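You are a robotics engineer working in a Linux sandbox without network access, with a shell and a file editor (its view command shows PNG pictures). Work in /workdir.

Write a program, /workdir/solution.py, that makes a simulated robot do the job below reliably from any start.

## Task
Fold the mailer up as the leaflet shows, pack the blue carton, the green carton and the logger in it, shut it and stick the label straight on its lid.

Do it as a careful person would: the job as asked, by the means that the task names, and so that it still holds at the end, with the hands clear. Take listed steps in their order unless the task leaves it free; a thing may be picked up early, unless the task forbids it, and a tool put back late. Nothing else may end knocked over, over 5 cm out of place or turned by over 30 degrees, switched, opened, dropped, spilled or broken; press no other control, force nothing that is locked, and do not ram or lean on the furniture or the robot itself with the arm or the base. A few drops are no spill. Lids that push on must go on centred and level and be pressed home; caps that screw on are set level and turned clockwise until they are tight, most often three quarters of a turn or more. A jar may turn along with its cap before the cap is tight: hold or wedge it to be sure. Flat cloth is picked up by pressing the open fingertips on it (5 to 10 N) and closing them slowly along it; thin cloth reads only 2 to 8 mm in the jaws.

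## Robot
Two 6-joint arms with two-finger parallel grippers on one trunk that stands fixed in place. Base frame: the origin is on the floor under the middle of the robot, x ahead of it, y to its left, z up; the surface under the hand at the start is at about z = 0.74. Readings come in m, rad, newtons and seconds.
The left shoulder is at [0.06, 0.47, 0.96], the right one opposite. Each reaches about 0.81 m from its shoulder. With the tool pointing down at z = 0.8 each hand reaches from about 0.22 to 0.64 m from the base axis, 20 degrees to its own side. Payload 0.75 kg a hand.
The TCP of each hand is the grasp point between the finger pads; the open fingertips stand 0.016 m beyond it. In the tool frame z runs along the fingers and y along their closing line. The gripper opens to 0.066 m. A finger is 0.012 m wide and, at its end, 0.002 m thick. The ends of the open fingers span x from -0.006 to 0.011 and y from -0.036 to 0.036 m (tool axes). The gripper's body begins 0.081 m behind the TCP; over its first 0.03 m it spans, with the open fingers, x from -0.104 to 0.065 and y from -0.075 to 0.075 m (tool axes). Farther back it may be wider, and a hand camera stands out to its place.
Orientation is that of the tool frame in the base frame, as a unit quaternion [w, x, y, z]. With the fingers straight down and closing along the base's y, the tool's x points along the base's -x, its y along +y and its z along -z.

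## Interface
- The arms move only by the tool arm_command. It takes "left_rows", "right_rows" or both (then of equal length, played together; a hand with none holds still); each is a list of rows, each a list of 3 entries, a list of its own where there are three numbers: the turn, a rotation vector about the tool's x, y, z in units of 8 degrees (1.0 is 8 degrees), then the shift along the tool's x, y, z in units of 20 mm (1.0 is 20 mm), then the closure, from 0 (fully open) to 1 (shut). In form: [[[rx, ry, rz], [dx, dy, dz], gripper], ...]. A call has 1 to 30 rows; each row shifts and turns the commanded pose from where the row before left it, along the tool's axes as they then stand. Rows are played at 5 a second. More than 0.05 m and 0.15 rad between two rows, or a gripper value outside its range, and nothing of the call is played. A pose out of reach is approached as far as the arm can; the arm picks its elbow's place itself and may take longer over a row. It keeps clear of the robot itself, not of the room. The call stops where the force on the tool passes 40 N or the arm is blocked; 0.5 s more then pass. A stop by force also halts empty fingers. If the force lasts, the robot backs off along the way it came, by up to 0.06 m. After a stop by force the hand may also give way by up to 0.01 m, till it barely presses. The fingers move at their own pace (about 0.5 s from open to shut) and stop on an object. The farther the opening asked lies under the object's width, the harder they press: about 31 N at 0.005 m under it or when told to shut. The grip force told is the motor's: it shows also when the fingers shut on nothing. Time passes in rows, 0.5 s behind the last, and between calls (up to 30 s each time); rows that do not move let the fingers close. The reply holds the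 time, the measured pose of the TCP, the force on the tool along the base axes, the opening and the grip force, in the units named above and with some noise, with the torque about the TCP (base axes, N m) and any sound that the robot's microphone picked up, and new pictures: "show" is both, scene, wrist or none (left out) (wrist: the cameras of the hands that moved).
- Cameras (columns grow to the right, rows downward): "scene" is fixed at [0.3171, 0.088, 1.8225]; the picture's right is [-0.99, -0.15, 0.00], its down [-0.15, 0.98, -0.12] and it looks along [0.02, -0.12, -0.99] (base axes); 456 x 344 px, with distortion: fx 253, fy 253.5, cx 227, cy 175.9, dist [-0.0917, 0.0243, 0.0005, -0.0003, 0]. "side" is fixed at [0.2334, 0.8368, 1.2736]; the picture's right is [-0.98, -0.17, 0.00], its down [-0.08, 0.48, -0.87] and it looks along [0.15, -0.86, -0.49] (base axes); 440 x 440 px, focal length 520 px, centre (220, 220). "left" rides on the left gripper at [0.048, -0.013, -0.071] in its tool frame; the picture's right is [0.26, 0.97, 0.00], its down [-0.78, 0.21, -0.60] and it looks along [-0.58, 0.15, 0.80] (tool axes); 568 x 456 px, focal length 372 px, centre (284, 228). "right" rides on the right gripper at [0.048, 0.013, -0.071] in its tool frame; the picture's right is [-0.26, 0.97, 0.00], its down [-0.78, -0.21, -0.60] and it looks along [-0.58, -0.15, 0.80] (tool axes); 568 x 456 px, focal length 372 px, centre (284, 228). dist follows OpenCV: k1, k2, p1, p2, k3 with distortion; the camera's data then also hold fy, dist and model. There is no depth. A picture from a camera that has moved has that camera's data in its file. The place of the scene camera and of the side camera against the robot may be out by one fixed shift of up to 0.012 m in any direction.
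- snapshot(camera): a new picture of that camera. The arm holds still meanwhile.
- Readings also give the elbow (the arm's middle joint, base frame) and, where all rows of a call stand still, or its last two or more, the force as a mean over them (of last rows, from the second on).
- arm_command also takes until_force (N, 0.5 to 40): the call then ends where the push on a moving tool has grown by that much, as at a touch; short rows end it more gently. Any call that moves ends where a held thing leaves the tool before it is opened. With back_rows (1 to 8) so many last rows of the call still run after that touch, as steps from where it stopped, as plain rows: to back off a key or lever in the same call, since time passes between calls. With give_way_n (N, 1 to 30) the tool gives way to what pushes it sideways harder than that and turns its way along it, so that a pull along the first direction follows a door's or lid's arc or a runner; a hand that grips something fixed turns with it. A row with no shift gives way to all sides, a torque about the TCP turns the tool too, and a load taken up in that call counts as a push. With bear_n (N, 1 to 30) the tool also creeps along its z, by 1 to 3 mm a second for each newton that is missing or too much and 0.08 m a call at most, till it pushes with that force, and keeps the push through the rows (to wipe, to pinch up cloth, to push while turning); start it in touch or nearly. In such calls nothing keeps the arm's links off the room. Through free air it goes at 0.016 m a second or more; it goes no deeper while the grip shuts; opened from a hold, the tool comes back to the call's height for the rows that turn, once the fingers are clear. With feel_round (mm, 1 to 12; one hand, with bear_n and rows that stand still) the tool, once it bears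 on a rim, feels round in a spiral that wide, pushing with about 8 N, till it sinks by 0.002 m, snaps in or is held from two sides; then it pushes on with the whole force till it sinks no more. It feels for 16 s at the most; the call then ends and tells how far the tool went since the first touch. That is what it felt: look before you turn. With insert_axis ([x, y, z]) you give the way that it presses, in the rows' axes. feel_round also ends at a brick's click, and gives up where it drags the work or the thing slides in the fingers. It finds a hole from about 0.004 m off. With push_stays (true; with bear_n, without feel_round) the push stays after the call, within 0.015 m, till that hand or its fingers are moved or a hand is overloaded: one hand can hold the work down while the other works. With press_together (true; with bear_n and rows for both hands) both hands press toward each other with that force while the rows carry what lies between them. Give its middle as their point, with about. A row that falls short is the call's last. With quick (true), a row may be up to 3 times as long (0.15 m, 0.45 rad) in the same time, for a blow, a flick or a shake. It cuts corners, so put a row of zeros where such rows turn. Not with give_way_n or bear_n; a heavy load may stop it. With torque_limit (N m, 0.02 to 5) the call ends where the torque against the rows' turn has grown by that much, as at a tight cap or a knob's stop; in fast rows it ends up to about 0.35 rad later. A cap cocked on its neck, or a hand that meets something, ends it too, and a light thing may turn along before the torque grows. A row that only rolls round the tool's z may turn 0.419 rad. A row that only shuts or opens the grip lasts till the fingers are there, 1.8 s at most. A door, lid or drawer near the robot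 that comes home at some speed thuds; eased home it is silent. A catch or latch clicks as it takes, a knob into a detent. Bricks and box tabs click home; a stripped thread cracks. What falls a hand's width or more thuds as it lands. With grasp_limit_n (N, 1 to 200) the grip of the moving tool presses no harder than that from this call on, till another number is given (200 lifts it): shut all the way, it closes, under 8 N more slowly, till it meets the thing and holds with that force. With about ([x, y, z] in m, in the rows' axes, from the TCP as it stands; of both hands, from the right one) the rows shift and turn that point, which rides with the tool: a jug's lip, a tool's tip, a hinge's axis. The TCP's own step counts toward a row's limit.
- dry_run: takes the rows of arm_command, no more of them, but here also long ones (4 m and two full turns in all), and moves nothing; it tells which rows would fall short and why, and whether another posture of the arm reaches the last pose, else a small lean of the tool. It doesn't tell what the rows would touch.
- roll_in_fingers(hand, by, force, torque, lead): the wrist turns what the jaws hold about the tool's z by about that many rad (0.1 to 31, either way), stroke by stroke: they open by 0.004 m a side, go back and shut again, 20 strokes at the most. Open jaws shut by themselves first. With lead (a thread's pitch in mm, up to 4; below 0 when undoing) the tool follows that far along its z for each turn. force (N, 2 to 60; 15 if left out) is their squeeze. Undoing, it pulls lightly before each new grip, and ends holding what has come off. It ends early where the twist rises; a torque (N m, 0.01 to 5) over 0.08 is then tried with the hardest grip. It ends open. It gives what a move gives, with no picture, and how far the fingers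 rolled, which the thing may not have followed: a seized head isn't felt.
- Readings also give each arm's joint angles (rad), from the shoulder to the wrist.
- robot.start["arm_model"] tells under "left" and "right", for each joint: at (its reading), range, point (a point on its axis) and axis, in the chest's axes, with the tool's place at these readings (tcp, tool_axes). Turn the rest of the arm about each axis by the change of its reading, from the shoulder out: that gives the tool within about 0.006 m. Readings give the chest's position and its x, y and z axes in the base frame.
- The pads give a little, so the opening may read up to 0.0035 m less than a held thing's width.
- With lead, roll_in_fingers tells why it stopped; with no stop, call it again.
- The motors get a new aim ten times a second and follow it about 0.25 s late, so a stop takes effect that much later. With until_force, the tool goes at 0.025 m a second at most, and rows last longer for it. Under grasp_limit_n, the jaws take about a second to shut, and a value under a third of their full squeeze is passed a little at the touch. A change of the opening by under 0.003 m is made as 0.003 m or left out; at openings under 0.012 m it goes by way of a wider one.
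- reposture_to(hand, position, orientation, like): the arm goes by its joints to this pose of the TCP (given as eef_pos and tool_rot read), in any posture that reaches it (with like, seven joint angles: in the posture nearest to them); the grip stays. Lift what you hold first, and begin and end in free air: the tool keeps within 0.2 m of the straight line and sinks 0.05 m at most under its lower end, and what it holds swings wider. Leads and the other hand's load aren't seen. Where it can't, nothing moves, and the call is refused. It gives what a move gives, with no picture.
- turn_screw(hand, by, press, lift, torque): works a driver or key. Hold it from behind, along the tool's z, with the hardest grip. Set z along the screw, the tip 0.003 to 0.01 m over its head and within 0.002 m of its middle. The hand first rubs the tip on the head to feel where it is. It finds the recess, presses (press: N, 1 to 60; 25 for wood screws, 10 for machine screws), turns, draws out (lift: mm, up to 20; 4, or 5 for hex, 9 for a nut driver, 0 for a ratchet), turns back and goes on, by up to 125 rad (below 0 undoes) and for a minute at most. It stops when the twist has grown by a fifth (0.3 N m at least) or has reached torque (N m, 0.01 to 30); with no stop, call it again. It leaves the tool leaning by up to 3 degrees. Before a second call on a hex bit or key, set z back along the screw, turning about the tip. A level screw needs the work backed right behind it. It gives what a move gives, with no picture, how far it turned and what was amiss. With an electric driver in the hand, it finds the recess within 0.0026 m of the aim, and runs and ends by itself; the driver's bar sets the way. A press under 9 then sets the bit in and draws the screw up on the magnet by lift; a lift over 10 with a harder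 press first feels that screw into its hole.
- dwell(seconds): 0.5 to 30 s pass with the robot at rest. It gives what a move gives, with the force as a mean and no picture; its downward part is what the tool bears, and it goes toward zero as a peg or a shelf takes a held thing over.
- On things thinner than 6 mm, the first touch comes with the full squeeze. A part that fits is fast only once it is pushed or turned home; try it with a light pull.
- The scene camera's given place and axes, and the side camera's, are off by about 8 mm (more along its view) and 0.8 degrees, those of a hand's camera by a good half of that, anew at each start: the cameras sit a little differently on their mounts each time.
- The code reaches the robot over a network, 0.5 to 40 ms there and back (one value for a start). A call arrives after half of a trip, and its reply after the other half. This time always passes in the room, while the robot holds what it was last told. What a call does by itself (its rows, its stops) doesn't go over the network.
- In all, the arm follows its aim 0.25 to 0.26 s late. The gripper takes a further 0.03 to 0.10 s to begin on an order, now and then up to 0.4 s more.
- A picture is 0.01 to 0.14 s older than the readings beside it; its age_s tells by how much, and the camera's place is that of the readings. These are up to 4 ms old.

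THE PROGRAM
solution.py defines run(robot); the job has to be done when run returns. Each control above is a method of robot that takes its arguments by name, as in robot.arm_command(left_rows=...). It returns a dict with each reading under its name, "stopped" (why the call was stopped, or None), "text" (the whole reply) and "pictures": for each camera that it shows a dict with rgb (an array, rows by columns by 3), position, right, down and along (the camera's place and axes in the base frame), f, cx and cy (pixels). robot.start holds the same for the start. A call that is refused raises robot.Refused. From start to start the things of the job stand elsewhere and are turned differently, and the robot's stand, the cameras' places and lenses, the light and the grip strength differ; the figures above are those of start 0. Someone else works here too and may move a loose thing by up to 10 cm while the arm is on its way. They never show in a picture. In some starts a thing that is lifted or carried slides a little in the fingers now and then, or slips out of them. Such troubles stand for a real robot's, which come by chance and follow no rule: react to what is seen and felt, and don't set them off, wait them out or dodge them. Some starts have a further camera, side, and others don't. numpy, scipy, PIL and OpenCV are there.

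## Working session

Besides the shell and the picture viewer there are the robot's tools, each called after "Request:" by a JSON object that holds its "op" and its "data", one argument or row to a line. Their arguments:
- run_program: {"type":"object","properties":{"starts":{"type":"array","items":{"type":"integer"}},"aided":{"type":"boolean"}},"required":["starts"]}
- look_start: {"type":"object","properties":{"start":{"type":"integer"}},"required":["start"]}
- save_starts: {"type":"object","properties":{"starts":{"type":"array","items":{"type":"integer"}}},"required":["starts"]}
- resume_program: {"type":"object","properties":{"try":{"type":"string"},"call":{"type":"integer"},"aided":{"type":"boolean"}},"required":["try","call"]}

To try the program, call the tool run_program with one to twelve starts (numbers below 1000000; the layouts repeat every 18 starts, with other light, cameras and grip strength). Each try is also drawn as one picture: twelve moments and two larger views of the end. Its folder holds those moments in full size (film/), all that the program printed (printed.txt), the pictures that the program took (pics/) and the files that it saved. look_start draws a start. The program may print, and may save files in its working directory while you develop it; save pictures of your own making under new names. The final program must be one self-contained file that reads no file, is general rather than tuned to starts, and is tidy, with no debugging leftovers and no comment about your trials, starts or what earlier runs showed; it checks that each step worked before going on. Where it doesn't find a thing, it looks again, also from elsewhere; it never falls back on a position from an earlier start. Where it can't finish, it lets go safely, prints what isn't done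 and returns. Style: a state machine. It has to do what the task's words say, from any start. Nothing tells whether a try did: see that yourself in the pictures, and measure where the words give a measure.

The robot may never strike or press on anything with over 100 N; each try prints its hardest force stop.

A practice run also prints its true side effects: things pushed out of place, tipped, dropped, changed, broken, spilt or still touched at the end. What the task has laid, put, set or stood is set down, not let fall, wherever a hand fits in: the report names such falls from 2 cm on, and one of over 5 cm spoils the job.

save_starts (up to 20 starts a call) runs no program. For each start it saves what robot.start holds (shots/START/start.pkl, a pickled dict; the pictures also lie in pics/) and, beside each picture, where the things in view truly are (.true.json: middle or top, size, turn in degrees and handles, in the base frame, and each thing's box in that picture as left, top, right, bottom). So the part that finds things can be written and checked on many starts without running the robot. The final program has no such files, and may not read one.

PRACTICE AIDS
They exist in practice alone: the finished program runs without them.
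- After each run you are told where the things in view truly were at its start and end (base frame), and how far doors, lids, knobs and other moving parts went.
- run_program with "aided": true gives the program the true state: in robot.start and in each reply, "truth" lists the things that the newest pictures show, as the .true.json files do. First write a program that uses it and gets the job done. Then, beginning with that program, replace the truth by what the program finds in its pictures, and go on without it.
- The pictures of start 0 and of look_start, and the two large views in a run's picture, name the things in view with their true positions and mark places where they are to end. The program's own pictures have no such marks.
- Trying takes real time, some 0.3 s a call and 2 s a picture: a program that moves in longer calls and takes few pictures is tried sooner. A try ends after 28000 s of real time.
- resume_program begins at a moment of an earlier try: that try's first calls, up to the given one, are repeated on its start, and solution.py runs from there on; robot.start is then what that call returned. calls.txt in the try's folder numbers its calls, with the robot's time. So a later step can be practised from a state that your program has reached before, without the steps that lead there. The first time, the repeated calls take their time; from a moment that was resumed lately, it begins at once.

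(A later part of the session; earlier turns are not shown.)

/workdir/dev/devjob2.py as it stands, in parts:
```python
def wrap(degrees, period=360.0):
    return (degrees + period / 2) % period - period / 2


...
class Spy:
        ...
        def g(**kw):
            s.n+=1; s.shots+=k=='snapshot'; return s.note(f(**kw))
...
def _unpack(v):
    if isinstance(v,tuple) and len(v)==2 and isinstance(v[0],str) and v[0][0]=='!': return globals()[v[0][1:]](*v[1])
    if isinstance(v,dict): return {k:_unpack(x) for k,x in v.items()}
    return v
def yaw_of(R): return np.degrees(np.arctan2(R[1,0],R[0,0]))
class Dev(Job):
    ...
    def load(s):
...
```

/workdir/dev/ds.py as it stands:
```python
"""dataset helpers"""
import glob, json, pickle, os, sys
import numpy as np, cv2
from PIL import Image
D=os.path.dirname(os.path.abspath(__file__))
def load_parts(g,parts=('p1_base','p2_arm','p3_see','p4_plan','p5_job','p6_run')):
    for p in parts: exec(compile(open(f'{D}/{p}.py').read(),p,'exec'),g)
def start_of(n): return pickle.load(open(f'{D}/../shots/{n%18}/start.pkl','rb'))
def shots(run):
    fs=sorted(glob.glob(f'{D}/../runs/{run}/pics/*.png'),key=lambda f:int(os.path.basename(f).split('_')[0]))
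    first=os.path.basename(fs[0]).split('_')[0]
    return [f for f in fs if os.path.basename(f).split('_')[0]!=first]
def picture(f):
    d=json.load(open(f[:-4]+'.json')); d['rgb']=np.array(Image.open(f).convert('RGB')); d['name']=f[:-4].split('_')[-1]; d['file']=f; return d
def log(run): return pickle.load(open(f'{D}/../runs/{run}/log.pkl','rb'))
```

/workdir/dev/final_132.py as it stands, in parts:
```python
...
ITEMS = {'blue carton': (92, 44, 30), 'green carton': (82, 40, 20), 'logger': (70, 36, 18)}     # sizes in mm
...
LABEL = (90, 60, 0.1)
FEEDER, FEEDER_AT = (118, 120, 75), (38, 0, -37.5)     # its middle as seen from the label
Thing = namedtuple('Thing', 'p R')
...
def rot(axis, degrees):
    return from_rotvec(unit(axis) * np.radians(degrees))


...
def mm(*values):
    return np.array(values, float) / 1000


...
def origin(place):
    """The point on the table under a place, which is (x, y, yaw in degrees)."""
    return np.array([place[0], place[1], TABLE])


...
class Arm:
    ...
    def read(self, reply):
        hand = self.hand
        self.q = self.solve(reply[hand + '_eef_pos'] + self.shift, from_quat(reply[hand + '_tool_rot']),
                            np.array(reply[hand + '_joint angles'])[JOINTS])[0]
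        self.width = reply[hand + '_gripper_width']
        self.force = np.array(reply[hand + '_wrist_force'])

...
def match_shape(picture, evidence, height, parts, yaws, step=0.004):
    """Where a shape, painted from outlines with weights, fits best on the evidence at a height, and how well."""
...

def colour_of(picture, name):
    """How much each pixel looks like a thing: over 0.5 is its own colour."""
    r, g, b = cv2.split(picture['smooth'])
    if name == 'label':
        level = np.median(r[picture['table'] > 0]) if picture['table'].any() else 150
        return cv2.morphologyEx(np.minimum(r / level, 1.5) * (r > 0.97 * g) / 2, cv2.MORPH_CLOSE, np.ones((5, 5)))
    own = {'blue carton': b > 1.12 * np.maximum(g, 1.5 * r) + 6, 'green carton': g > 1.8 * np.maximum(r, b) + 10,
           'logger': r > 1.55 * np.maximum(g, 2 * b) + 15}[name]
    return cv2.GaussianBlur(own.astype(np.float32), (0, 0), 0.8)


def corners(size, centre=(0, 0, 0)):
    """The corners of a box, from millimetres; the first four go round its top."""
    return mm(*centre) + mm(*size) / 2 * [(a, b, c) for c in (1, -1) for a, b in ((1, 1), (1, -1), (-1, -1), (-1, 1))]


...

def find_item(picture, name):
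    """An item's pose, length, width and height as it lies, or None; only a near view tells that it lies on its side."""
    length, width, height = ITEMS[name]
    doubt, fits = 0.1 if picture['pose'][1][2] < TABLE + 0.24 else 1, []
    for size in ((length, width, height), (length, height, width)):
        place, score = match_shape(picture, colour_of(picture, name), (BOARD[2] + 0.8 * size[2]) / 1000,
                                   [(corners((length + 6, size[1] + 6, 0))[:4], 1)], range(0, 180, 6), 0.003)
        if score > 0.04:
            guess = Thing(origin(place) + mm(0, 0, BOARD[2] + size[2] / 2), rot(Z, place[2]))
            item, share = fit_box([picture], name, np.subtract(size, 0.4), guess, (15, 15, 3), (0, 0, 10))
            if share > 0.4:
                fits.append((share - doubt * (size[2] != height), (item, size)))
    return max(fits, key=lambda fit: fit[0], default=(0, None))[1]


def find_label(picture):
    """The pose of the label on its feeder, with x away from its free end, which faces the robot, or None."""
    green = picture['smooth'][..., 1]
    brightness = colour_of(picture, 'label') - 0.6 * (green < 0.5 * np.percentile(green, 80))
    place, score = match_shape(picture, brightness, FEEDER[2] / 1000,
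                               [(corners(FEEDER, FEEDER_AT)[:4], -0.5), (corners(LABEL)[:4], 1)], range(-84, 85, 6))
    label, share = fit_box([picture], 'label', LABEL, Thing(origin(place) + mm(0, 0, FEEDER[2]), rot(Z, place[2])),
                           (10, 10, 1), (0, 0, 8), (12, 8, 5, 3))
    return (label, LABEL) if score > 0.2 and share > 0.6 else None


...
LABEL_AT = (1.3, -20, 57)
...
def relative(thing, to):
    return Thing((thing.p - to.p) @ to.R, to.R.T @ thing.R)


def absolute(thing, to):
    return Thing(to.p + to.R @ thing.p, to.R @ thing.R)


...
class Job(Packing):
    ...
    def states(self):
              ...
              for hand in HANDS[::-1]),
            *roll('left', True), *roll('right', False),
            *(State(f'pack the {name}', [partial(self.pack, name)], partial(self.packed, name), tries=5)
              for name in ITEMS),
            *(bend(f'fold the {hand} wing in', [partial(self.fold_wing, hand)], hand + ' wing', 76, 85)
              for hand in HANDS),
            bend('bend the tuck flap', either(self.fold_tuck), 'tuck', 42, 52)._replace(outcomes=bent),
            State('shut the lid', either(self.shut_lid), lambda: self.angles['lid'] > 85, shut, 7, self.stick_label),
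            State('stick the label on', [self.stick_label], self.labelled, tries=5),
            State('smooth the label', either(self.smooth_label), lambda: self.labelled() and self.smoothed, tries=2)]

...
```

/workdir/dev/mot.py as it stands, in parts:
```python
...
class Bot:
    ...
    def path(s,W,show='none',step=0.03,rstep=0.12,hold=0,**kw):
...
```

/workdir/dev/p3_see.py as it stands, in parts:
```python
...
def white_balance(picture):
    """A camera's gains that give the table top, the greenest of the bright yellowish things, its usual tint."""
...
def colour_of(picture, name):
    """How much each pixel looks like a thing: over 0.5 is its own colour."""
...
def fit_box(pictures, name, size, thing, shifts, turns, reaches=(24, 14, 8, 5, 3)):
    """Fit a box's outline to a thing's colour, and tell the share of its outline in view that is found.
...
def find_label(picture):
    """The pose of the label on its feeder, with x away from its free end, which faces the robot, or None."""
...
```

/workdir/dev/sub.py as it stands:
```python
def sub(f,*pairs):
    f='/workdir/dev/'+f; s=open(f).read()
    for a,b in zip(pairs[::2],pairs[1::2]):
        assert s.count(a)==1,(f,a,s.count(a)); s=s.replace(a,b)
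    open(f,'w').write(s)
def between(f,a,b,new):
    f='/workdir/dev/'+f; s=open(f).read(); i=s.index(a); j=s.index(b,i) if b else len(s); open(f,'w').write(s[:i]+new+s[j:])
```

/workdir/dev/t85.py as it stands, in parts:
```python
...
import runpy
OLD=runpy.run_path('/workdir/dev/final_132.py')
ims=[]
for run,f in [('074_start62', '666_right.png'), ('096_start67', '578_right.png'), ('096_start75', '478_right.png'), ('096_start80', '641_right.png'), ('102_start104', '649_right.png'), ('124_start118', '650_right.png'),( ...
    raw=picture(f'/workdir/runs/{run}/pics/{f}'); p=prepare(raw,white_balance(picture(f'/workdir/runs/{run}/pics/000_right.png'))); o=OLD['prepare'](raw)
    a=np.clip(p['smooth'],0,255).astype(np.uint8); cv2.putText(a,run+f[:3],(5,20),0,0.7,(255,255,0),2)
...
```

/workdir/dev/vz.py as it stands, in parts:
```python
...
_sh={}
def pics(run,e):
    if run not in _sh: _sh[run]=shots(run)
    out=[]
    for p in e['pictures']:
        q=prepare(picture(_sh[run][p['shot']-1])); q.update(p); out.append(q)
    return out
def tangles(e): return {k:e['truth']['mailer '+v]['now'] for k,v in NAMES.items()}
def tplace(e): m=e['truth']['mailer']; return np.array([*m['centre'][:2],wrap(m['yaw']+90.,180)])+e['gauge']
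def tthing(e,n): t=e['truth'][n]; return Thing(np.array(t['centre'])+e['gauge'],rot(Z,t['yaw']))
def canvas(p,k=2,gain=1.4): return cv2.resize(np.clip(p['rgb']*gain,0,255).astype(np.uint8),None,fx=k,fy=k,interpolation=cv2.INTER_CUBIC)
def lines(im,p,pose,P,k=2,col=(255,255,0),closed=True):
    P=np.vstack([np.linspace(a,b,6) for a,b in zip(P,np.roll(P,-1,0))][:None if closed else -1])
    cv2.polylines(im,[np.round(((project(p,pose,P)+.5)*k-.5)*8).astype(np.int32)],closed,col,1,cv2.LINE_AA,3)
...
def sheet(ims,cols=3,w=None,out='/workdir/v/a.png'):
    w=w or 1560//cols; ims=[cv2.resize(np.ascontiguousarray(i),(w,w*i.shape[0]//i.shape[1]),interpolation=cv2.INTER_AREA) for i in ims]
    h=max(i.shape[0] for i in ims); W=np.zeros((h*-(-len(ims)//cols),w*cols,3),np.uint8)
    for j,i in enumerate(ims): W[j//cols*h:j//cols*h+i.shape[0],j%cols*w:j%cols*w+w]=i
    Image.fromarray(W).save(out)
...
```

View /workdir/v/a.png

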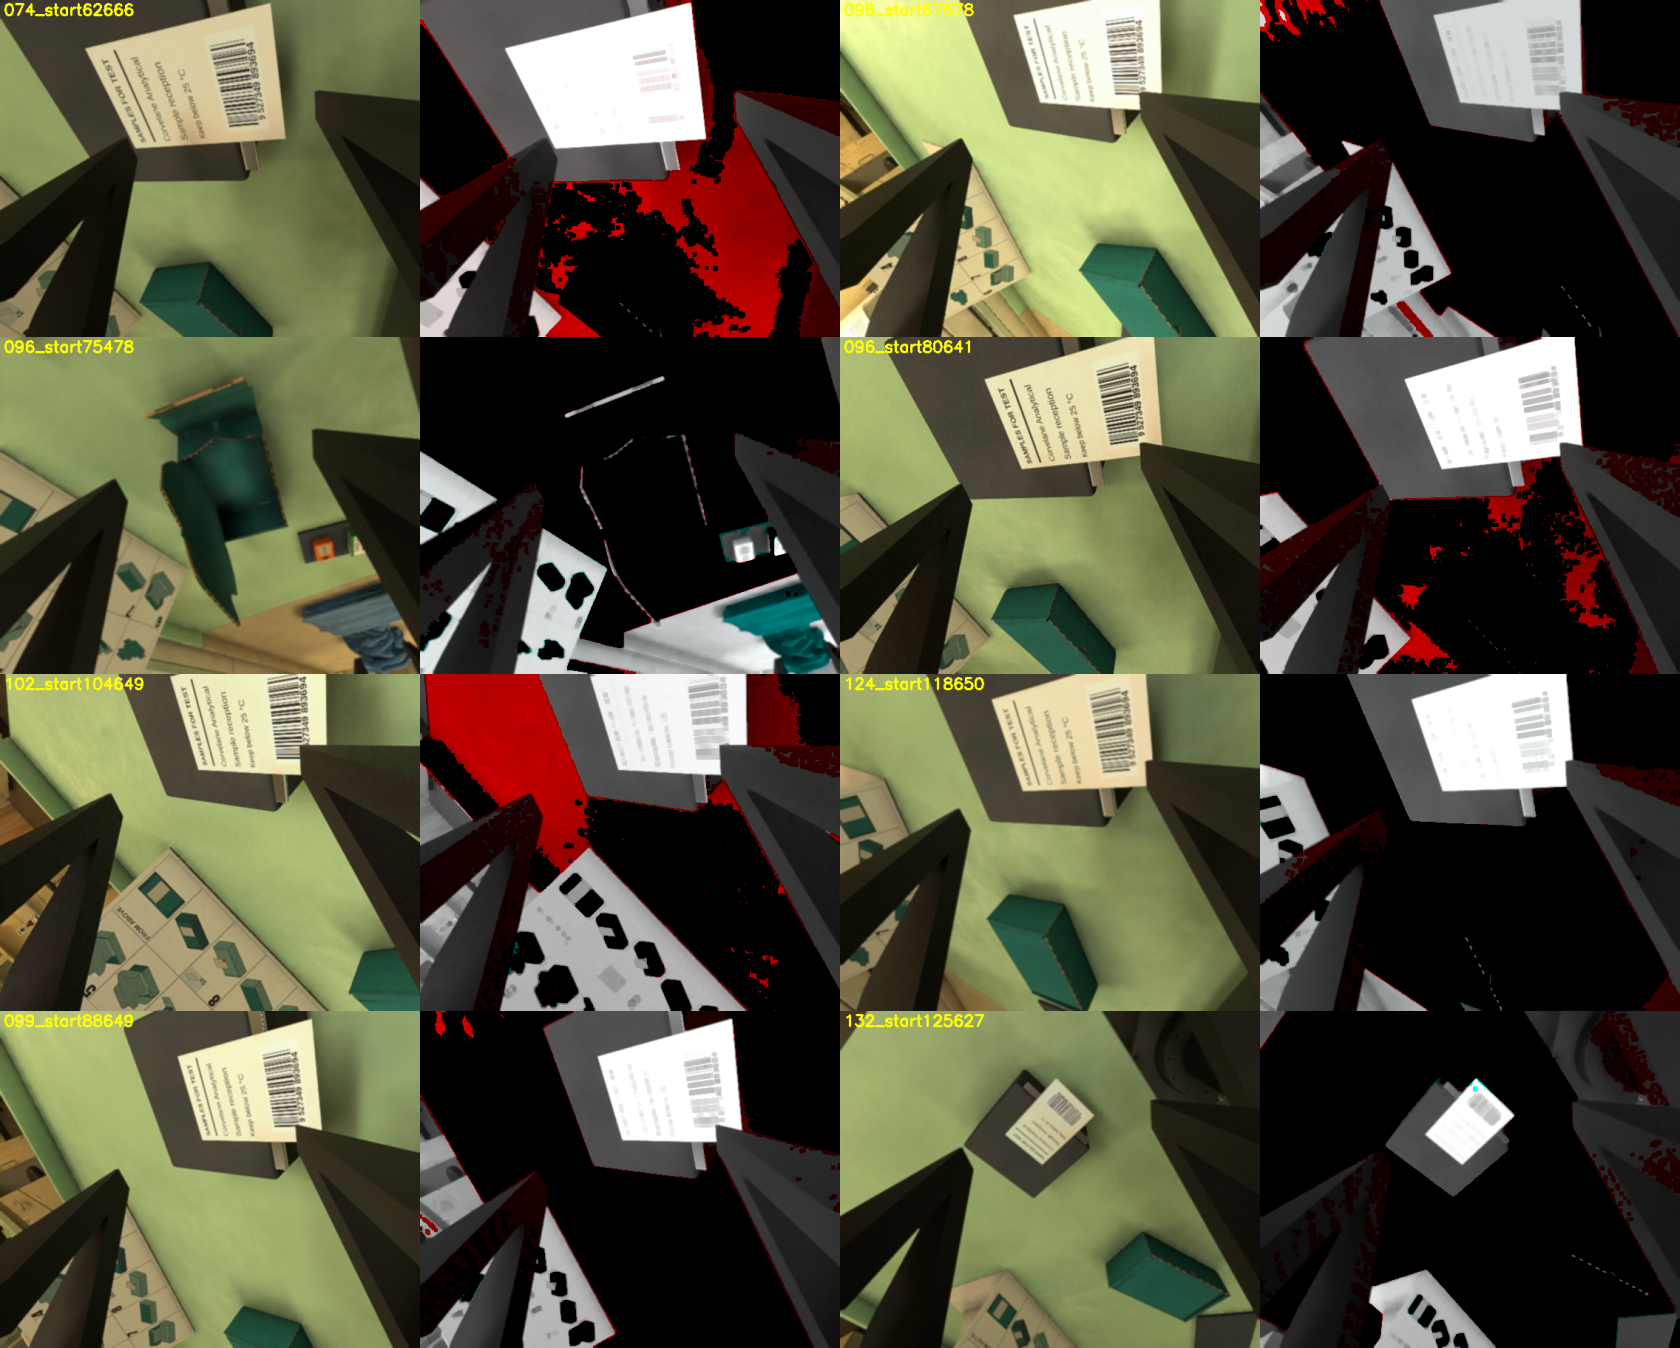

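```bash
cd /workdir/dev; cat devjob2.py | cut -c1-220 | head -90; python3 - <<'EOF'
from vz import *
L=log('099_start84'); print(len(L)); import collections
print(collections.Counter(e.get('kind') for e in L)); print(L[-3].keys()); print(L[-3]['pictures'][0].keys())
EOF
```

```text
def wrap(degrees, period=360.0):
    return (degrees + period / 2) % period - period / 2


import pickle, time, traceback, base64, zlib
np.set_printoptions(linewidth=200,suppress=True,precision=1)
class Spy:
    def __init__(s,robot): s.rb=robot; s.start=robot.start; s.Refused=robot.Refused; s.n=0; s.shots=0; s.truth={}; s.fresh=set(); s.note(robot.start)
    def note(s,r):
        for t in r.get('truth') or []: s.truth[t['name']]=t; s.fresh.add(t['name'])
        for l in r.get('text','').split('\n'):
            if ': [' not in l and not l.startswith(('time_s','left_gr','right_gr','left_hand','taken')) and l.strip() and 'picture' not in l and 'stops so far' not in l and 'held thing left' not in l: print('   >',s.n,l[
        return r
    def __getattr__(s,k):
        f=getattr(s.rb,k)
        def g(**kw):
            s.n+=1; s.shots+=k=='snapshot'; return s.note(f(**kw))
        return g
NAMES={'front':'front wall','back':'back wall','lid':'lid','tuck':'tuck flap'}
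for _h in HANDS: NAMES.update({_h+' '+a:_h+' '+b for a,b in (('back ear','back ear'),('front ear','front ear'),('wing','lid wing'),('outer','outer wall'),('top','wall top'),('inner','inner wall'))})
def short(n): return n.replace('right ','R').replace('left ','L').replace('front ear','fe').replace('back ear','be').replace('outer','o').replace('top','t').replace('inner','i').replace('wing','w')
GAUGE=np.zeros(3)
def true_place(spy): m=spy.truth['mailer']; return np.array([*m['centre'][:2],wrap(m['yaw']+90.,180)])+GAUGE
def true_angles(spy): return {k:spy.truth['mailer '+v]['now'] for k,v in NAMES.items() if 'mailer '+v in spy.truth}
def true_thing(spy,name):
    t=spy.truth[name]; return Thing(np.array(t['centre'])+GAUGE,rot(Z,wrap(t['yaw']+90.,180) if name=='label' else t['yaw']))
PLACE=None; ONLY=(); FINE=False; TRIES=None; ANGLES={}; CKPT=None; UNTIL=None; TRACE=False; SKIP=(); PEEK=(); TAIL=3
def _pack(v):
    if isinstance(v,(Thing,Pose)): return ('!'+type(v).__name__,tuple(v))
    if isinstance(v,dict): return {k:_pack(x) for k,x in v.items()}
    return v
def _unpack(v):
    if isinstance(v,tuple) and len(v)==2 and isinstance(v[0],str) and v[0][0]=='!': return globals()[v[0][1:]](*v[1])
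    if isinstance(v,dict): return {k:_unpack(x) for k,x in v.items()}
    return v
def yaw_of(R): return np.degrees(np.arctan2(R[1,0],R[0,0]))
class Dev(Job):
    """logs and checkpoints; the truth is only printed"""
    log=[]; state=None; shown={}; seen=[]
    def look(s,name):
        p=super().look(name); p['shot']=s.robot.shots; s.seen=s.seen[-2:]+[p]; return p
    def record(s,kind,pictures,**more):
        keep=('name','pose','q','f','fy','cx','cy','dist','shot','position','right','down','along')
        s.log.append(dict(kind=kind,n=s.robot.n,state=s.state,attempt=s.attempt,pictures=[{k:p[k] for k in keep if k in p} for p in pictures],
            truth=dict(s.robot.truth),fresh=set(s.robot.fresh),place=s.place,angles=dict(s.angles),hands={h:(*a.pose(),a.width) for h,a in s.arms.items()},gauge=GAUGE.copy(),**_pack(more))); s.robot.fresh=set()
    def calibrate_on_blank(s):
        super().calibrate_on_blank(); s.record('survey',s.pictures[:-len(s.fixed)])
        if s.robot.truth: GAUGE[:2]=(s.place-true_place(s.robot))[:2]; print('  gauge',GAUGE*1000,s.place-true_place(s.robot))
    def inspect(s,outcomes=({},)):
        before=(s.place,dict(s.angles)); n=s.robot.shots
        try: super().inspect(outcomes)
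        finally: s.record('inspect',s.pictures,before=before,outcomes=outcomes)
        a=true_angles(s.robot); ch=[k for k,v in s.angles.items() if abs(v-s.shown.get(k,0))>2.5 or abs(a.get(k,0)-s.shown.get(k+'!',0))>5]
        s.shown={**s.shown,**{k:s.angles[k] for k in ch},**{k+'!':a.get(k,0) for k in ch}}
        print(f'  [{s.robot.n}]',' '.join(f'{short(k)}={s.angles[k]:.0f}'+(f'({a[k]:.0f})' if k in a else '') for k in ch),'|',s.place*[1000,1000,1],
              (s.place-true_place(s.robot))*[1000,1000,1] if a else '','AGAIN'*(s.robot.shots>n+3))
    def confirm(s,hands):
        ok=super().confirm(hands); s.record('confirm',s.seen[-2:],ok=ok)
        if not ok: print('  DOUBT')
        return ok
    def end_walls(s,hand):
        r=super().end_walls(hand); s.record('walls',s.seen[-2:]); a=true_angles(s.robot); print('  walls',r,[a.get(k) for k in ('front','back','left back ear','left front ear','right back ear','right front ear')]); retur
    def spot(s,name,picture):
        ok=super().spot(name,picture); s.record('spot',[picture],name=name,ok=ok)
        if not ok: print('  NOT SEEN',name)
        elif name in s.robot.truth:
            t=relative(s.things[name],true_thing(s.robot,name)); print('  spot',name,t.p*1000,'%.1f'%wrap(yaw_of(t.R),360 if name=='label' else 180),'SIDE'*(s.sizes[name]!=ITEMS.get(name,LABEL)))
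        return ok
    def sight_held(s,hand,name,held,camera,*a):
        try: new=super().sight_held(hand,name,held,camera,*a)
        finally: s.record('held',s.seen[-1:],name=name,held=held)
        d=relative(new,held); print('  held',name,d.p*1000,np.degrees(to_rotvec(d.R)),end='')
        print(' err',(absolute(new,Thing(*s.arms[hand].pose())).p-true_thing(s.robot,name).p)@rot(Z,s.place[2])*1000) if s.robot.truth else print()
        return new
    def packed(s,name):
        ok=super().packed(name)
        if ok and s.robot.truth:
            for n in ITEMS:
                t=relative(true_thing(s.robot,n),Thing(origin(s.place),rot(Z,s.place[2])))
                if abs(t.p[1])<0.09 and (n==name or name=='logger'): print('  in',n,t.p*1000,'%.0f'%wrap(yaw_of(t.R),180),'tilt',s.robot.truth[n]['tilt'])
        return ok
    def labelled(s):
        ok=super().labelled()
        if ok:
            print('  label seen at',s.label_at,end=' ')
            if s.robot.truth: t=relative(true_thing(s.robot,'label'),Thing(origin(s.place),rot(Z,s.place[2]))); print('true',t.p*1000,'%.0f'%wrap(yaw_of(t.R),180),s.robot.truth['label']['foot_top_z'],end='')
            print()
        return ok
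    def bring(s,acts,later=None):
        act=super().bring(acts,later)
89
Counter({'inspect': 36, 'confirm': 35, 'spot': 10, 'held': 5, 'walls': 2, 'survey': 1})
dict_keys(['kind', 'n', 'state', 'attempt', 'pictures', 'truth', 'fresh', 'place', 'angles', 'hands', 'gauge', 'before', 'outcomes'])
dict_keys(['name', 'pose', 'q', 'f', 'cx', 'cy', 'shot', 'position', 'right', 'down', 'along'])
```

```bash
cd /workdir/dev; python3 - <<'EOF'
exec(open('sub.py').read())
sub('vz.py','''def pics(run,e):
    if run not in _sh: _sh[run]=shots(run)
    out=[]
    for p in e['pictures']:
        q=prepare(picture(_sh[run][p['shot']-1])); q.update(p); out.append(q)
''','''import functools
@functools.lru_cache(None)
def gains_of(folder,name): return white_balance(picture(f'{folder}/000_{name}.png'))
_prepare=prepare
def prepare(p,gains=None): return _prepare(p,gains_of(os.path.dirname(p['file']),p['name']) if gains is None else gains)
def pics(run,e,prep=None):
    if run not in _sh: _sh[run]=shots(run)
    out=[]
    for p in e['pictures']:
        q=(prep or prepare)(picture(_sh[run][p['shot']-1])); q.update(p); out.append(q)
''')
EOF
cat > t86.py <<'EOF'
from vz import *
from vz import _unpack
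import runpy
OLD=runpy.run_path('/workdir/dev/final_132.py'); NEW=globals()
np.set_printoptions(precision=2,suppress=True,linewidth=200)
runs=sorted(r for r in os.listdir('/workdir/runs') if r[:3] in ('074','096','099'))[int(sys.argv[1])::2]
res=[]
for run in runs:
    for e in log(run):
        for tag,G in (('old',OLD),('new',NEW)):
            if e['kind']=='spot' and e['name'] in e['truth']:
                p=pics(run,e,G['prepare'])[0]; n=e['name']; f=G['find_label'](p) if n=='label' else G['find_item'](p,n)
                if f:
                    t=e['truth'][n]; T=Thing(np.array(t['centre'])+e['gauge'],rot(Z,wrap(t['yaw']+90.,180) if n=='label' else t['yaw'])); d=relative(f[0],T)
                    res.append((run,e['n'],n,tag,np.r_[d.p*1000,wrap(yaw_of(d.R),180),tuple(f[1])!=ITEMS.get(n,LABEL)]))
                else: res.append((run,e['n'],n,tag,None))
            elif e['kind']=='held':
                p=pics(run,e,G['prepare'])[0]; n=e['name']; hand='right' if n=='label' else 'left'; near=n!='label'; tool=Thing(*e['hands'][hand][:2])
                th,share=G['fit_box']([p],n,np.subtract(ITEMS.get(n,LABEL),1.3*near),absolute(_unpack(e['held']),tool),*(((10,1,4),(0.5,6,1)) if near else ((6,3,1.5),(1.5,2,3))),(70,40)*near+(24,14,8,5,3))
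                res.append((run,e['n'],'held '+n,tag,np.r_[(th.p-tthing(e,n).p)*1000,share,0]))
            elif e['kind']=='inspect' and e['state'] in ('smooth the label','stick the label on') and e['truth']['label']['centre'][2]<0.8:
                ps=pics(run,e,G['prepare'])[:2]; m=Thing(origin(e['place']),rot(Z,e['place'][2]))
                th,share=G['fit_box'](ps,'label',LABEL,absolute(Thing(mm(*LABEL_AT),np.eye(3)),m),(10,10,1),(0,0,6))
                res.append((run,e['n'],'lid label',tag,np.r_[(th.p-tthing(e,'label').p)*1000,share,0]))
pickle.dump(res,open(f'/tmp/res{sys.argv[1]}.pkl','wb'))
EOF
cat > t87.py <<'EOF'
import pickle,numpy as np
np.set_printoptions(precision=2,suppress=True,linewidth=200)
res=pickle.load(open('/tmp/res0.pkl','rb'))+pickle.load(open('/tmp/res1.pkl','rb'))
for n in sorted({r[2] for r in res}):
    for tag in ('old','new'):
        v=[r for r in res if r[2:4]==(n,tag)]; a=np.array([r[4] for r in v if r[4] is not None])
        print(f'{n:18}',tag,len(a),'/',len(v),'mean',a.mean(0),'sd',a.std(0),'min3',round(a[:,3].min(),2),'max',np.abs(a).max(0))
for o,n in zip(res[::2],res[1::2]):
    if (o[4] is None)!=(n[4] is None) or o[4] is not None and np.abs(o[4]-n[4])[:3].max()>1.2: print(o[:3],o[4],n[4])
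EOF
(python3 t86.py 0 & python3 t86.py 1; wait); python3 t87.py
```

```text
blue carton        old 69 / 72 mean [-0.31  0.73 -0.6   0.03  0.03] sd [1.7  3.36 2.25 0.38 0.17] min3 -0.62 max [ 4.84 16.02  7.77  1.97  1.  ]
blue carton        new 70 / 72 mean [-0.42  0.51 -0.21  0.01  0.03] sd [1.37 3.16 2.02 0.36 0.17] min3 -0.72 max [ 4.73 16.1   7.87  1.97  1.  ]
green carton       old 65 / 65 mean [-0.26 -0.28 -1.23 -0.01  0.  ] sd [1.33 1.83 1.54 0.36 0.  ] min3 -0.9 max [3.22 6.91 4.84 0.93 0.  ]
green carton       new 65 / 65 mean [-0.25 -0.27 -1.26 -0.03  0.  ] sd [1.29 1.82 1.56 0.35 0.  ] min3 -1.02 max [3.29 6.75 4.31 1.02 0.  ]
held blue carton   old 29 / 29 mean [-0.28 -0.41  0.48  0.75  0.  ] sd [0.83 0.66 0.82 0.07 0.  ] min3 0.58 max [1.84 1.82 2.21 0.89 0.  ]
held blue carton   new 29 / 29 mean [-0.14 -0.41  0.75  0.76  0.  ] sd [0.76 0.65 0.75 0.06 0.  ] min3 0.64 max [1.88 1.83 2.31 0.89 0.  ]
held green carton  old 29 / 29 mean [ 0.4  -0.31 -0.27  0.75  0.  ] sd [1.25 0.66 1.07 0.08 0.  ] min3 0.6 max [4.05 1.49 2.92 0.86 0.  ]
held green carton  new 29 / 29 mean [ 0.37 -0.35 -0.33  0.76  0.  ] sd [1.27 0.66 1.09 0.07 0.  ] min3 0.6 max [4.04 1.49 3.37 0.86 0.  ]
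held label         old 62 / 62 mean [-0.36 -0.26  5.33  0.71  0.  ] sd [ 6.34  2.32 16.13  0.21  0.  ] min3 0.0 max [23.53 11.12 66.65  0.85  0.  ]
held label         new 62 / 62 mean [-0.39 -0.05  5.33  0.74  0.  ] sd [ 6.33  2.32 16.13  0.21  0.  ] min3 0.0 max [23.53 11.12 66.65  0.86  0.  ]
held logger        old 29 / 29 mean [ 0.61  0.19 -0.72  0.82  0.  ] sd [0.89 0.7  0.83 0.05 0.  ] min3 0.72 max [3.17 1.67 3.25 0.91 0.  ]
held logger        new 29 / 29 mean [ 0.61  0.18 -0.75  0.83  0.  ] sd [0.89 0.7  0.82 0.04 0.  ] min3 0.74 max [3.22 1.66 3.16 0.91 0.  ]
label              old 109 / 125 mean [-0.46  0.16  1.21  0.16  0.  ] sd [1.17 0.96 0.55 0.4  0.  ] min3 -0.74 max [3.11 2.53 2.93 1.23 0.  ]
label              new 108 / 125 mean [ 3.25  5.41  1.21 -0.14  0.  ] sd [38.72 54.32  0.55  2.99  0.  ] min3 -30.82 max [403.61 567.22   2.88  30.82   0.  ]
lid label          old 57 / 57 mean [1.01 1.93 0.47 0.9  0.  ] sd [ 6.34 13.24  4.4   0.13  0.  ] min3 0.0 max [ 48.2  100.91  33.     1.     0.  ]
lid label          new 57 / 57 mean [1.03 1.84 0.68 0.87 0.  ] sd [ 6.35 13.25  4.37  0.13  0.  ] min3 0.0 max [ 48.2  100.91  33.     1.     0.  ]
logger             old 82 / 84 mean [-0.27 -0.53 -0.75  0.03  0.  ] sd [1.23 1.76 1.43 0.48 0.  ] min3 -1.21 max [4.79 5.07 4.37 1.8  0.  ]
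logger             new 82 / 84 mean [-0.25 -0.56 -0.97  0.05  0.  ] sd [1.25 1.73 1.35 0.47 0.  ] min3 -1.13 max [4.62 5.24 4.75 1.72 0.  ]
('074_start56', 29, 'blue carton') [-0.53  0.6  -2.59  0.54  0.  ] [-0.85  1.01 -0.88  0.29  0.  ]
('074_start56', 423, 'held blue carton') [-0.38 -0.42 -0.07  0.64  0.  ] [ 0.29 -0.23  1.52  0.64  0.  ]
('074_start58', 29, 'blue carton') [-0.32  5.68  7.77  0.24  1.  ] [-0.35  0.15 -1.38 -0.19  0.  ]
('096_start73', 29, 'blue carton') [-1.27  0.26 -0.59  0.54  0.  ] [-1.3   0.26  0.64  0.42  0.  ]
('096_start73', 31, 'green carton') [-1.45 -1.41 -2.33  0.57  0.  ] [-1.65 -1.7  -3.71  0.35  0.  ]
('096_start77', 29, 'blue carton') [ 3.08  2.6  -1.97 -0.27  0.  ] [ 1.93  2.17 -0.2  -0.14  0.  ]
('099_start90', 29, 'blue carton') [-2.97  2.4   0.98  0.2   0.  ] [-1.27  2.28  2.12  0.04  0.  ]
('099_start94', 29, 'blue carton') [ 0.22 13.38  0.43 -0.1   0.  ] [ 1.63 -2.51  7.87 -0.04  1.  ]
('074_start55', 29, 'blue carton') [-3.37 -1.1   0.68  0.36  0.  ] [-0.42 -1.05  1.74  0.27  0.  ]
('074_start55', 33, 'logger') [-0.58 -3.31 -2.05  1.    0.  ] [-1.11 -4.16 -3.4   1.69  0.  ]
('074_start55', 35, 'label') None [ 0.79  1.79  1.22 -0.13  0.  ]
('074_start55', 446, 'blue carton') [-0.52 -0.78 -1.3   0.32  0.  ] [-0.32 -0.74  0.09  0.28  0.  ]
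('074_start59', 29, 'blue carton') [ 3.19  2.55 -1.96 -0.38  0.  ] [ 1.76  2.45 -0.76 -0.44  0.  ]
('074_start61', 29, 'blue carton') [ 3.33 -0.26 -4.79  0.35  0.  ] [ 1.92 -0.47 -2.58  0.13  0.  ]
('074_start61', 33, 'logger') [ 1.76 -3.4  -1.89  0.32  0.  ] [ 2.52 -3.98 -3.85  0.11  0.  ]
('074_start61', 423, 'blue carton') [ 0.99 -0.91 -1.66  0.55  0.  ] [ 0.81 -1.04 -0.15  0.37  0.  ]
('074_start61', 582, 'label') None [403.61 567.22  -0.26 -30.82   0.  ]
('074_start63', 33, 'logger') [-0.23  1.33 -3.04 -0.06  0.  ] [ 0.31  1.   -1.45 -0.13  0.  ]
('096_start67', 29, 'blue carton') None [ 0.13 12.83  0.38  0.13  0.  ]
('096_start67', 33, 'blue carton') [ 2.36 -2.97  0.06 -0.5   0.  ] [ 1.09 -2.51  0.04 -0.2   0.  ]
('096_start67', 545, 'label') [-0.15  0.24  1.72  0.37  0.  ] None
('096_start69', 29, 'blue carton') [-0.02 -1.14 -4.73  0.11  0.  ] [-0.84 -1.55 -2.5   0.03  0.  ]
('096_start71', 29, 'blue carton') [ 2.81 -0.91 -0.99 -0.25  0.  ] [ 1.07 -0.38 -1.92  0.    0.  ]
('096_start75', 29, 'blue carton') [-2.14 -0.33  0.25 -0.62  0.  ] [-2.75 -0.75 -1.95 -0.72  0.  ]
('096_start75', 33, 'logger') [-3.22 -4.69 -2.32 -0.82  0.  ] [-3.09 -3.32 -2.5  -0.28  0.  ]
('096_start83', 29, 'blue carton') [ 0.79  1.31 -6.31 -0.03  0.  ] [-0.12  1.1  -4.19 -0.05  0.  ]
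('096_start83', 436, 'blue carton') [-2.22 -0.86 -1.74  0.07  0.  ] [-2.58 -0.97 -0.43 -0.01  0.  ]
('099_start85', 561, 'label') [0.23 0.61 1.45 0.6  0.  ] None
('099_start85', 565, 'label') [0.07 0.49 1.42 0.58 0.  ] None
('099_start95', 29, 'blue carton') [ 4.84  7.77  0.29 -0.49  0.  ] [ 2.42  1.86 -1.75 -0.66  0.  ]
```

```bash
cd /workdir/dev; cat > t88.py <<'EOF'
from vz import *
import runpy
OLD=runpy.run_path('/workdir/dev/final_132.py'); NEW=globals()
def parts(G,picture):
    green = picture['smooth'][..., 1]
    brightness = G['colour_of'](picture, 'label') - 0.6 * (green < 0.5 * np.percentile(green, 80))
    place, score = match_shape(picture, brightness, FEEDER[2] / 1000, [(corners(FEEDER, FEEDER_AT)[:4], -0.5), (corners(LABEL)[:4], 1)], range(-84, 85, 6))
    label, share = G['fit_box']([picture], 'label', LABEL, Thing(origin(place) + mm(0, 0, FEEDER[2]), rot(Z, place[2])), (10, 10, 1), (0, 0, 8), (12, 8, 5, 3))
    return place,score,label,share
res=pickle.load(open('/tmp/res0.pkl','rb'))+pickle.load(open('/tmp/res1.pkl','rb'))
bad=sorted({r[:2] for r in res if r[2]=='label' and (r[4] is None or abs(r[4][0])>10)})
ims=[]
for run,n in bad:
    e=[e for e in log(run) if e['n']==n and e['kind']=='spot'][0]; t=tthing(e,'label'); txt=''
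    for G in (OLD,NEW):
        p=pics(run,e,G['prepare'])[0]; place,score,label,share=parts(G,p); txt+=f' | {np.hypot(*(place[:2]-t.p[:2]))*1000:4.0f}mm score {score:.2f} share {share:.2f}'
    print(run,n,p['name'],txt)
    im=canvas(p,1,1.0); lines(im,p,p['pose'],corners(LABEL)[:4]@label.R.T+label.p,1,(255,0,0)); cv2.putText(im,f'{run} {n}',(5,20),0,0.7,(255,255,0),2); ims.append(im)
sheet(ims,5,340)
EOF
python3 t88.py
```

```text
074_start55 35 right  |  444mm score 0.43 share 0.18 |    2mm score 0.49 share 0.98
074_start57 35 right  |   16mm score 0.37 share 0.51 |  275mm score 0.37 share 0.11
074_start61 582 right  |  693mm score 0.39 share 0.58 |  702mm score 0.39 share 0.65
074_start61 586 right  |  693mm score 0.37 share 0.49 |  697mm score 0.38 share 0.52
074_start62 655 right  |  179mm score 0.37 share 0.23 |  188mm score 0.34 share 0.25
074_start62 657 right  |  254mm score 0.41 share 0.17 |  254mm score 0.42 share 0.17
074_start62 659 right  |  383mm score 0.38 share 0.15 |  382mm score 0.38 share 0.20
074_start62 661 right  |  366mm score 0.37 share 0.10 |  361mm score 0.33 share 0.48
074_start62 663 right  |  415mm score 0.33 share 0.00 |  415mm score 0.33 share 0.04
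074_start62 665 right  |  263mm score 0.39 share 0.15 |  263mm score 0.40 share 0.15
074_start62 667 right  |  218mm score 0.40 share 0.07 |  218mm score 0.40 share 0.10
074_start62 669 left  |  450mm score 0.38 share 0.27 |  450mm score 0.39 share 0.27
074_start62 671 left  |  426mm score 0.35 share 0.17 |  426mm score 0.35 share 0.21
074_start62 673 left  |  429mm score 0.27 share 0.25 |  429mm score 0.27 share 0.26
074_start62 675 left  |  368mm score 0.39 share 0.21 |  368mm score 0.40 share 0.19
074_start62 677 left  |  239mm score 0.37 share 0.10 |  239mm score 0.37 share 0.08
096_start67 545 right  |    4mm score 0.37 share 0.88 |  361mm score 0.38 share 0.26
099_start85 561 right  |    4mm score 0.36 share 0.87 |  304mm score 0.37 share 0.06
099_start85 565 right  |    4mm score 0.37 share 0.88 |  304mm score 0.38 share 0.09
```

View /workdir/v/a.png

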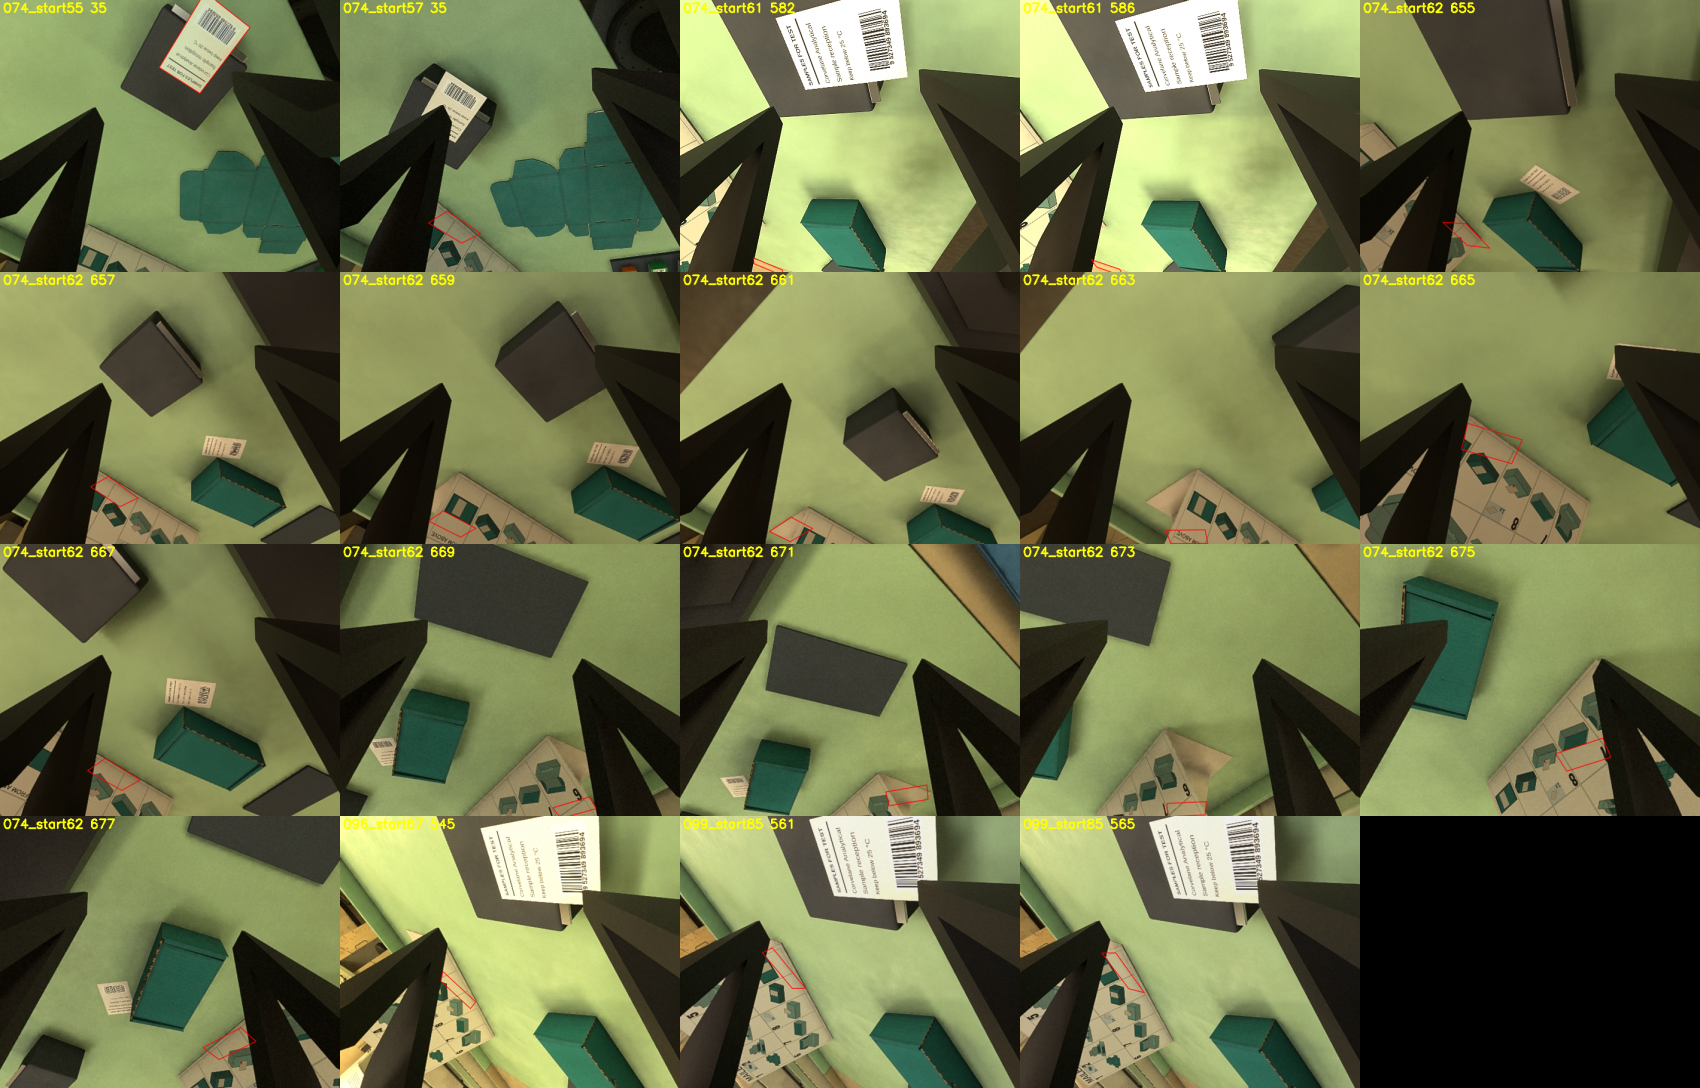

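```bash
cd /workdir/dev; python3 - <<'EOF'
exec(open('sub.py').read())
between('p3_see.py','def find_label(picture):','def shows_inside','''def find_label(picture):
    """The pose of the label on its feeder, with x away from its free end, which faces the robot, or None."""
    pale, green = colour_of(picture, 'label'), picture['smooth'][..., 1]
    dark = green < 0.5 * np.percentile(green, 80)
    _, patches, extents, _ = cv2.connectedComponentsWithStats(((pale > 0.4) & ~dark).astype(np.uint8))
    parts, fits = [(corners(FEEDER, FEEDER_AT)[:4], -0.5), (corners(LABEL)[:4], 1)], []
    for k in 1 + np.argsort(-extents[1:, cv2.CC_STAT_AREA])[:6]:
        place, score = match_shape(picture, pale * (patches == k) - 0.6 * dark, FEEDER[2] / 1000, parts,
                                   range(-84, 85, 6))
        guess = Thing(origin(place) + mm(0, 0, FEEDER[2]), rot(Z, place[2]))
        label, share = fit_box([picture], 'label', LABEL, guess, (10, 10, 1), (0, 0, 8), (20, 12, 8, 5, 3))
        if score > 0.2 and share > 0.65 and np.linalg.norm(label.p - picture['pose'][1]) < 0.55:
            fits.append((share, (label, LABEL)))
    return max(fits, key=lambda fit: fit[0], default=(0, None))[1]


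''')
EOF
cat > t89.py <<'EOF'
from vz import *
import vz,time
np.set_printoptions(precision=2,suppress=True,linewidth=200)
def cands(picture):
    pale, green = colour_of(picture, 'label'), picture['smooth'][..., 1]
    dark = green < 0.5 * np.percentile(green, 80)
    _, patches, extents, _ = cv2.connectedComponentsWithStats(((pale > 0.4) & ~dark).astype(np.uint8))
    parts, fits = [(corners(FEEDER, FEEDER_AT)[:4], -0.5), (corners(LABEL)[:4], 1)], []
    for k in 1 + np.argsort(-extents[1:, cv2.CC_STAT_AREA])[:6]:
        place, score = match_shape(picture, pale * (patches == k) - 0.6 * dark, FEEDER[2] / 1000, parts, range(-84, 85, 6))
        guess = Thing(origin(place) + mm(0, 0, FEEDER[2]), rot(Z, place[2]))
        label, share = fit_box([picture], 'label', LABEL, guess, (10, 10, 1), (0, 0, 8), (20, 12, 8, 5, 3))
        fits.append((score,share,np.linalg.norm(label.p - picture['pose'][1]),extents[k,4],label))
    return fits
runs=sorted(r for r in os.listdir('/workdir/runs') if r[:3] in ('074','096','099'))[int(sys.argv[1])::2]
T=[];F=[];t0=time.time();n=0
for run in runs:
    for e in log(run):
        if e['kind']=='spot' and 'label' in e['truth'] and (e['name']=='label' or e['n']<36):
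            t=e['truth']['label']; L=Thing(np.array(t['centre'])+e['gauge'],rot(Z,wrap(t['yaw']+90.,180)))
            c=cands(pics(run,e)[0]); n+=1; good=[x for x in c if np.linalg.norm(x[4].p-L.p)<0.008]
            if good: g=max(good,key=lambda x:x[1]); d=relative(g[4],L); T.append((run,e['n'],*g[:4],*(d.p*1000),yaw_of(d.R)))
            elif e['name']=='label' and L.p[2]>0.81: print('MISS',run,e['n'])
            F+=[(run,e['n'],*x[:4]) for x in c if np.linalg.norm(x[4].p-L.p)>=0.008]
print((time.time()-t0)/n,'s each'); pickle.dump((T,F),open(f'/tmp/lab{sys.argv[1]}.pkl','wb'))
EOF
(python3 t89.py 0 & python3 t89.py 1; wait); python3 - <<'EOF'
import pickle,numpy as np
np.set_printoptions(precision=2,suppress=True,linewidth=200)
a,b=[pickle.load(open(f'/tmp/lab{k}.pkl','rb')) for k in (0,1)]; T=a[0]+b[0]; F=a[1]+b[1]
v=np.array([t[2:] for t in T]); print(len(v),v.mean(0),v.std(0),v.min(0),v.max(0),sep='\n')
for t in sorted(T,key=lambda t:t[3])[:6]: print('T',t[:2],np.array(t[2:]))
for t in sorted(F,key=lambda t:-t[3])[:10]: print('F',t[:2],np.array(t[2:]))
EOF
```

```text
0.17328156222094288 s each
0.17403419623299252 s each
113
[    0.52     0.97     0.21 22616.35    -0.52     0.18     1.21     0.16]
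[    0.05     0.05     0.07 11947.06     1.19     0.95     0.55     0.39]
[  0.25   0.79   0.13 372.    -3.04  -2.18  -0.35  -0.72]
[    0.63     1.       0.39 43591.       1.83     2.55     2.89     1.14]
T ('074_start57', 35) [   0.41    0.79    0.32 5646.     -0.77    0.18    0.89    0.03]
T ('074_start63', 35) [   0.51    0.82    0.33 5720.     -1.24    0.14    0.36    0.47]
T ('099_start93', 35) [   0.46    0.82    0.32 6179.     -1.53   -0.43    0.93   -0.12]
T ('074_start62', 35) [   0.53    0.84    0.3  8749.     -2.61    0.2     0.84   -0.29]
T ('099_start89', 657) [    0.44     0.85     0.16 26957.      -1.97     0.04     0.       1.14]
T ('099_start85', 561) [    0.42     0.87     0.16 25257.       0.02     0.55     1.6      0.6 ]
F ('074_start61', 582) [  0.4    0.65   0.79 734.  ]
F ('099_start88', 29) [   0.4     0.55    0.65 7227.  ]
F ('099_start88', 29) [   0.19    0.55    0.65 1477.  ]
F ('099_start88', 31) [   0.39    0.55    0.65 7187.  ]
F ('099_start88', 33) [   0.39    0.55    0.65 7225.  ]
F ('099_start90', 577) [    0.36     0.54     0.31 20947.  ]
F ('074_start64', 33) [   0.23    0.54    0.29 4969.  ]
F ('074_start61', 586) [  0.38   0.53   0.79 600.  ]
F ('074_start61', 590) [  0.38   0.53   0.79 574.  ]
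F ('074_start64', 29) [   0.23    0.52    0.29 5021.  ]
```

```bash
cd /workdir/dev; cat > t90.py <<'EOF'
from vz import *
import runpy,time
OLD=runpy.run_path('/workdir/dev/final_132.py'); NEW=globals()
np.set_printoptions(precision=1,suppress=True,linewidth=200)
runs=['096_start75','099_start86','074_start57','074_start55','099_start89','099_start84','099_start91','096_start67'][int(sys.argv[1])::2]
res=[];t0=time.time()
for run in runs:
    for e in log(run):
        if e['kind']=='inspect' and time.time()-t0<500:
            o=[]
            for G in (OLD,NEW):
                place,angles,wrong=G['find_mailer'](pics(run,e,G['prepare']),*e['before'],e['outcomes'])
                try: ta=tangles(e)
                except KeyError: ta=angles
                o.append((place-tplace(e),{k:angles[k]-ta[k] for k in angles},wrong))
            res.append((run,e['n'],e['state'],*o))
pickle.dump(res,open(f'/tmp/m{sys.argv[1]}.pkl','wb'))
EOF
(OMP_NUM_THREADS=1 python3 t90.py 0 & OMP_NUM_THREADS=1 python3 t90.py 1; wait); python3 - <<'EOF'
import pickle,numpy as np
np.set_printoptions(precision=2,suppress=True,linewidth=200)
R=pickle.load(open('/tmp/m0.pkl','rb'))+pickle.load(open('/tmp/m1.pkl','rb')); print(len(R))
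for k in (3,4):
    p=np.array([r[k][0] for r in R])*[1000,1000,1]; a=np.abs([list(r[k][1].values()) for r in R]); w=np.array([r[k][2] for r in R])
    print(np.percentile(np.abs(p),(50,95),0).ravel(),np.percentile(a,(50,90,99)),np.percentile(w,(50,90,100)))
for r in R:
    d={k:(round(r[3][1][k]),round(r[4][1][k])) for k in r[3][1] if abs(r[3][1][k]-r[4][1][k])>5}
    if d or np.abs(r[3][0]-r[4][0])[:2].max()>0.001: print(r[:3],d,(r[3][0]*1000)[:2],(r[4][0]*1000)[:2])
EOF
```

```text
283
[0.31 0.4  0.26 0.93 1.14 0.69] [0.5  2.69 8.7 ] [0.02 0.04 0.81]
[0.3  0.38 0.26 0.96 1.14 0.69] [0.5  2.66 8.  ] [0.02 0.03 0.81]
('096_start75', 159, 'raise the back wall') {'left front ear': (-1, 8)} [-0.35 -0.5 ] [-0.4  -0.39]
('096_start75', 358, 'roll the left inner wall in') {'left back ear': (-13, 0), 'left front ear': (-7, 0), 'left top': (-24, 4), 'left inner': (-30, -4), 'right back ear': (-21, -3), 'right front ear': (1, 19)} [-0.22 -0.9 ] [-0.37 -0.99]
('074_start57', 433, 'roll the left inner wall in') {} [72.77  6.98] [73.27  8.1 ]
```

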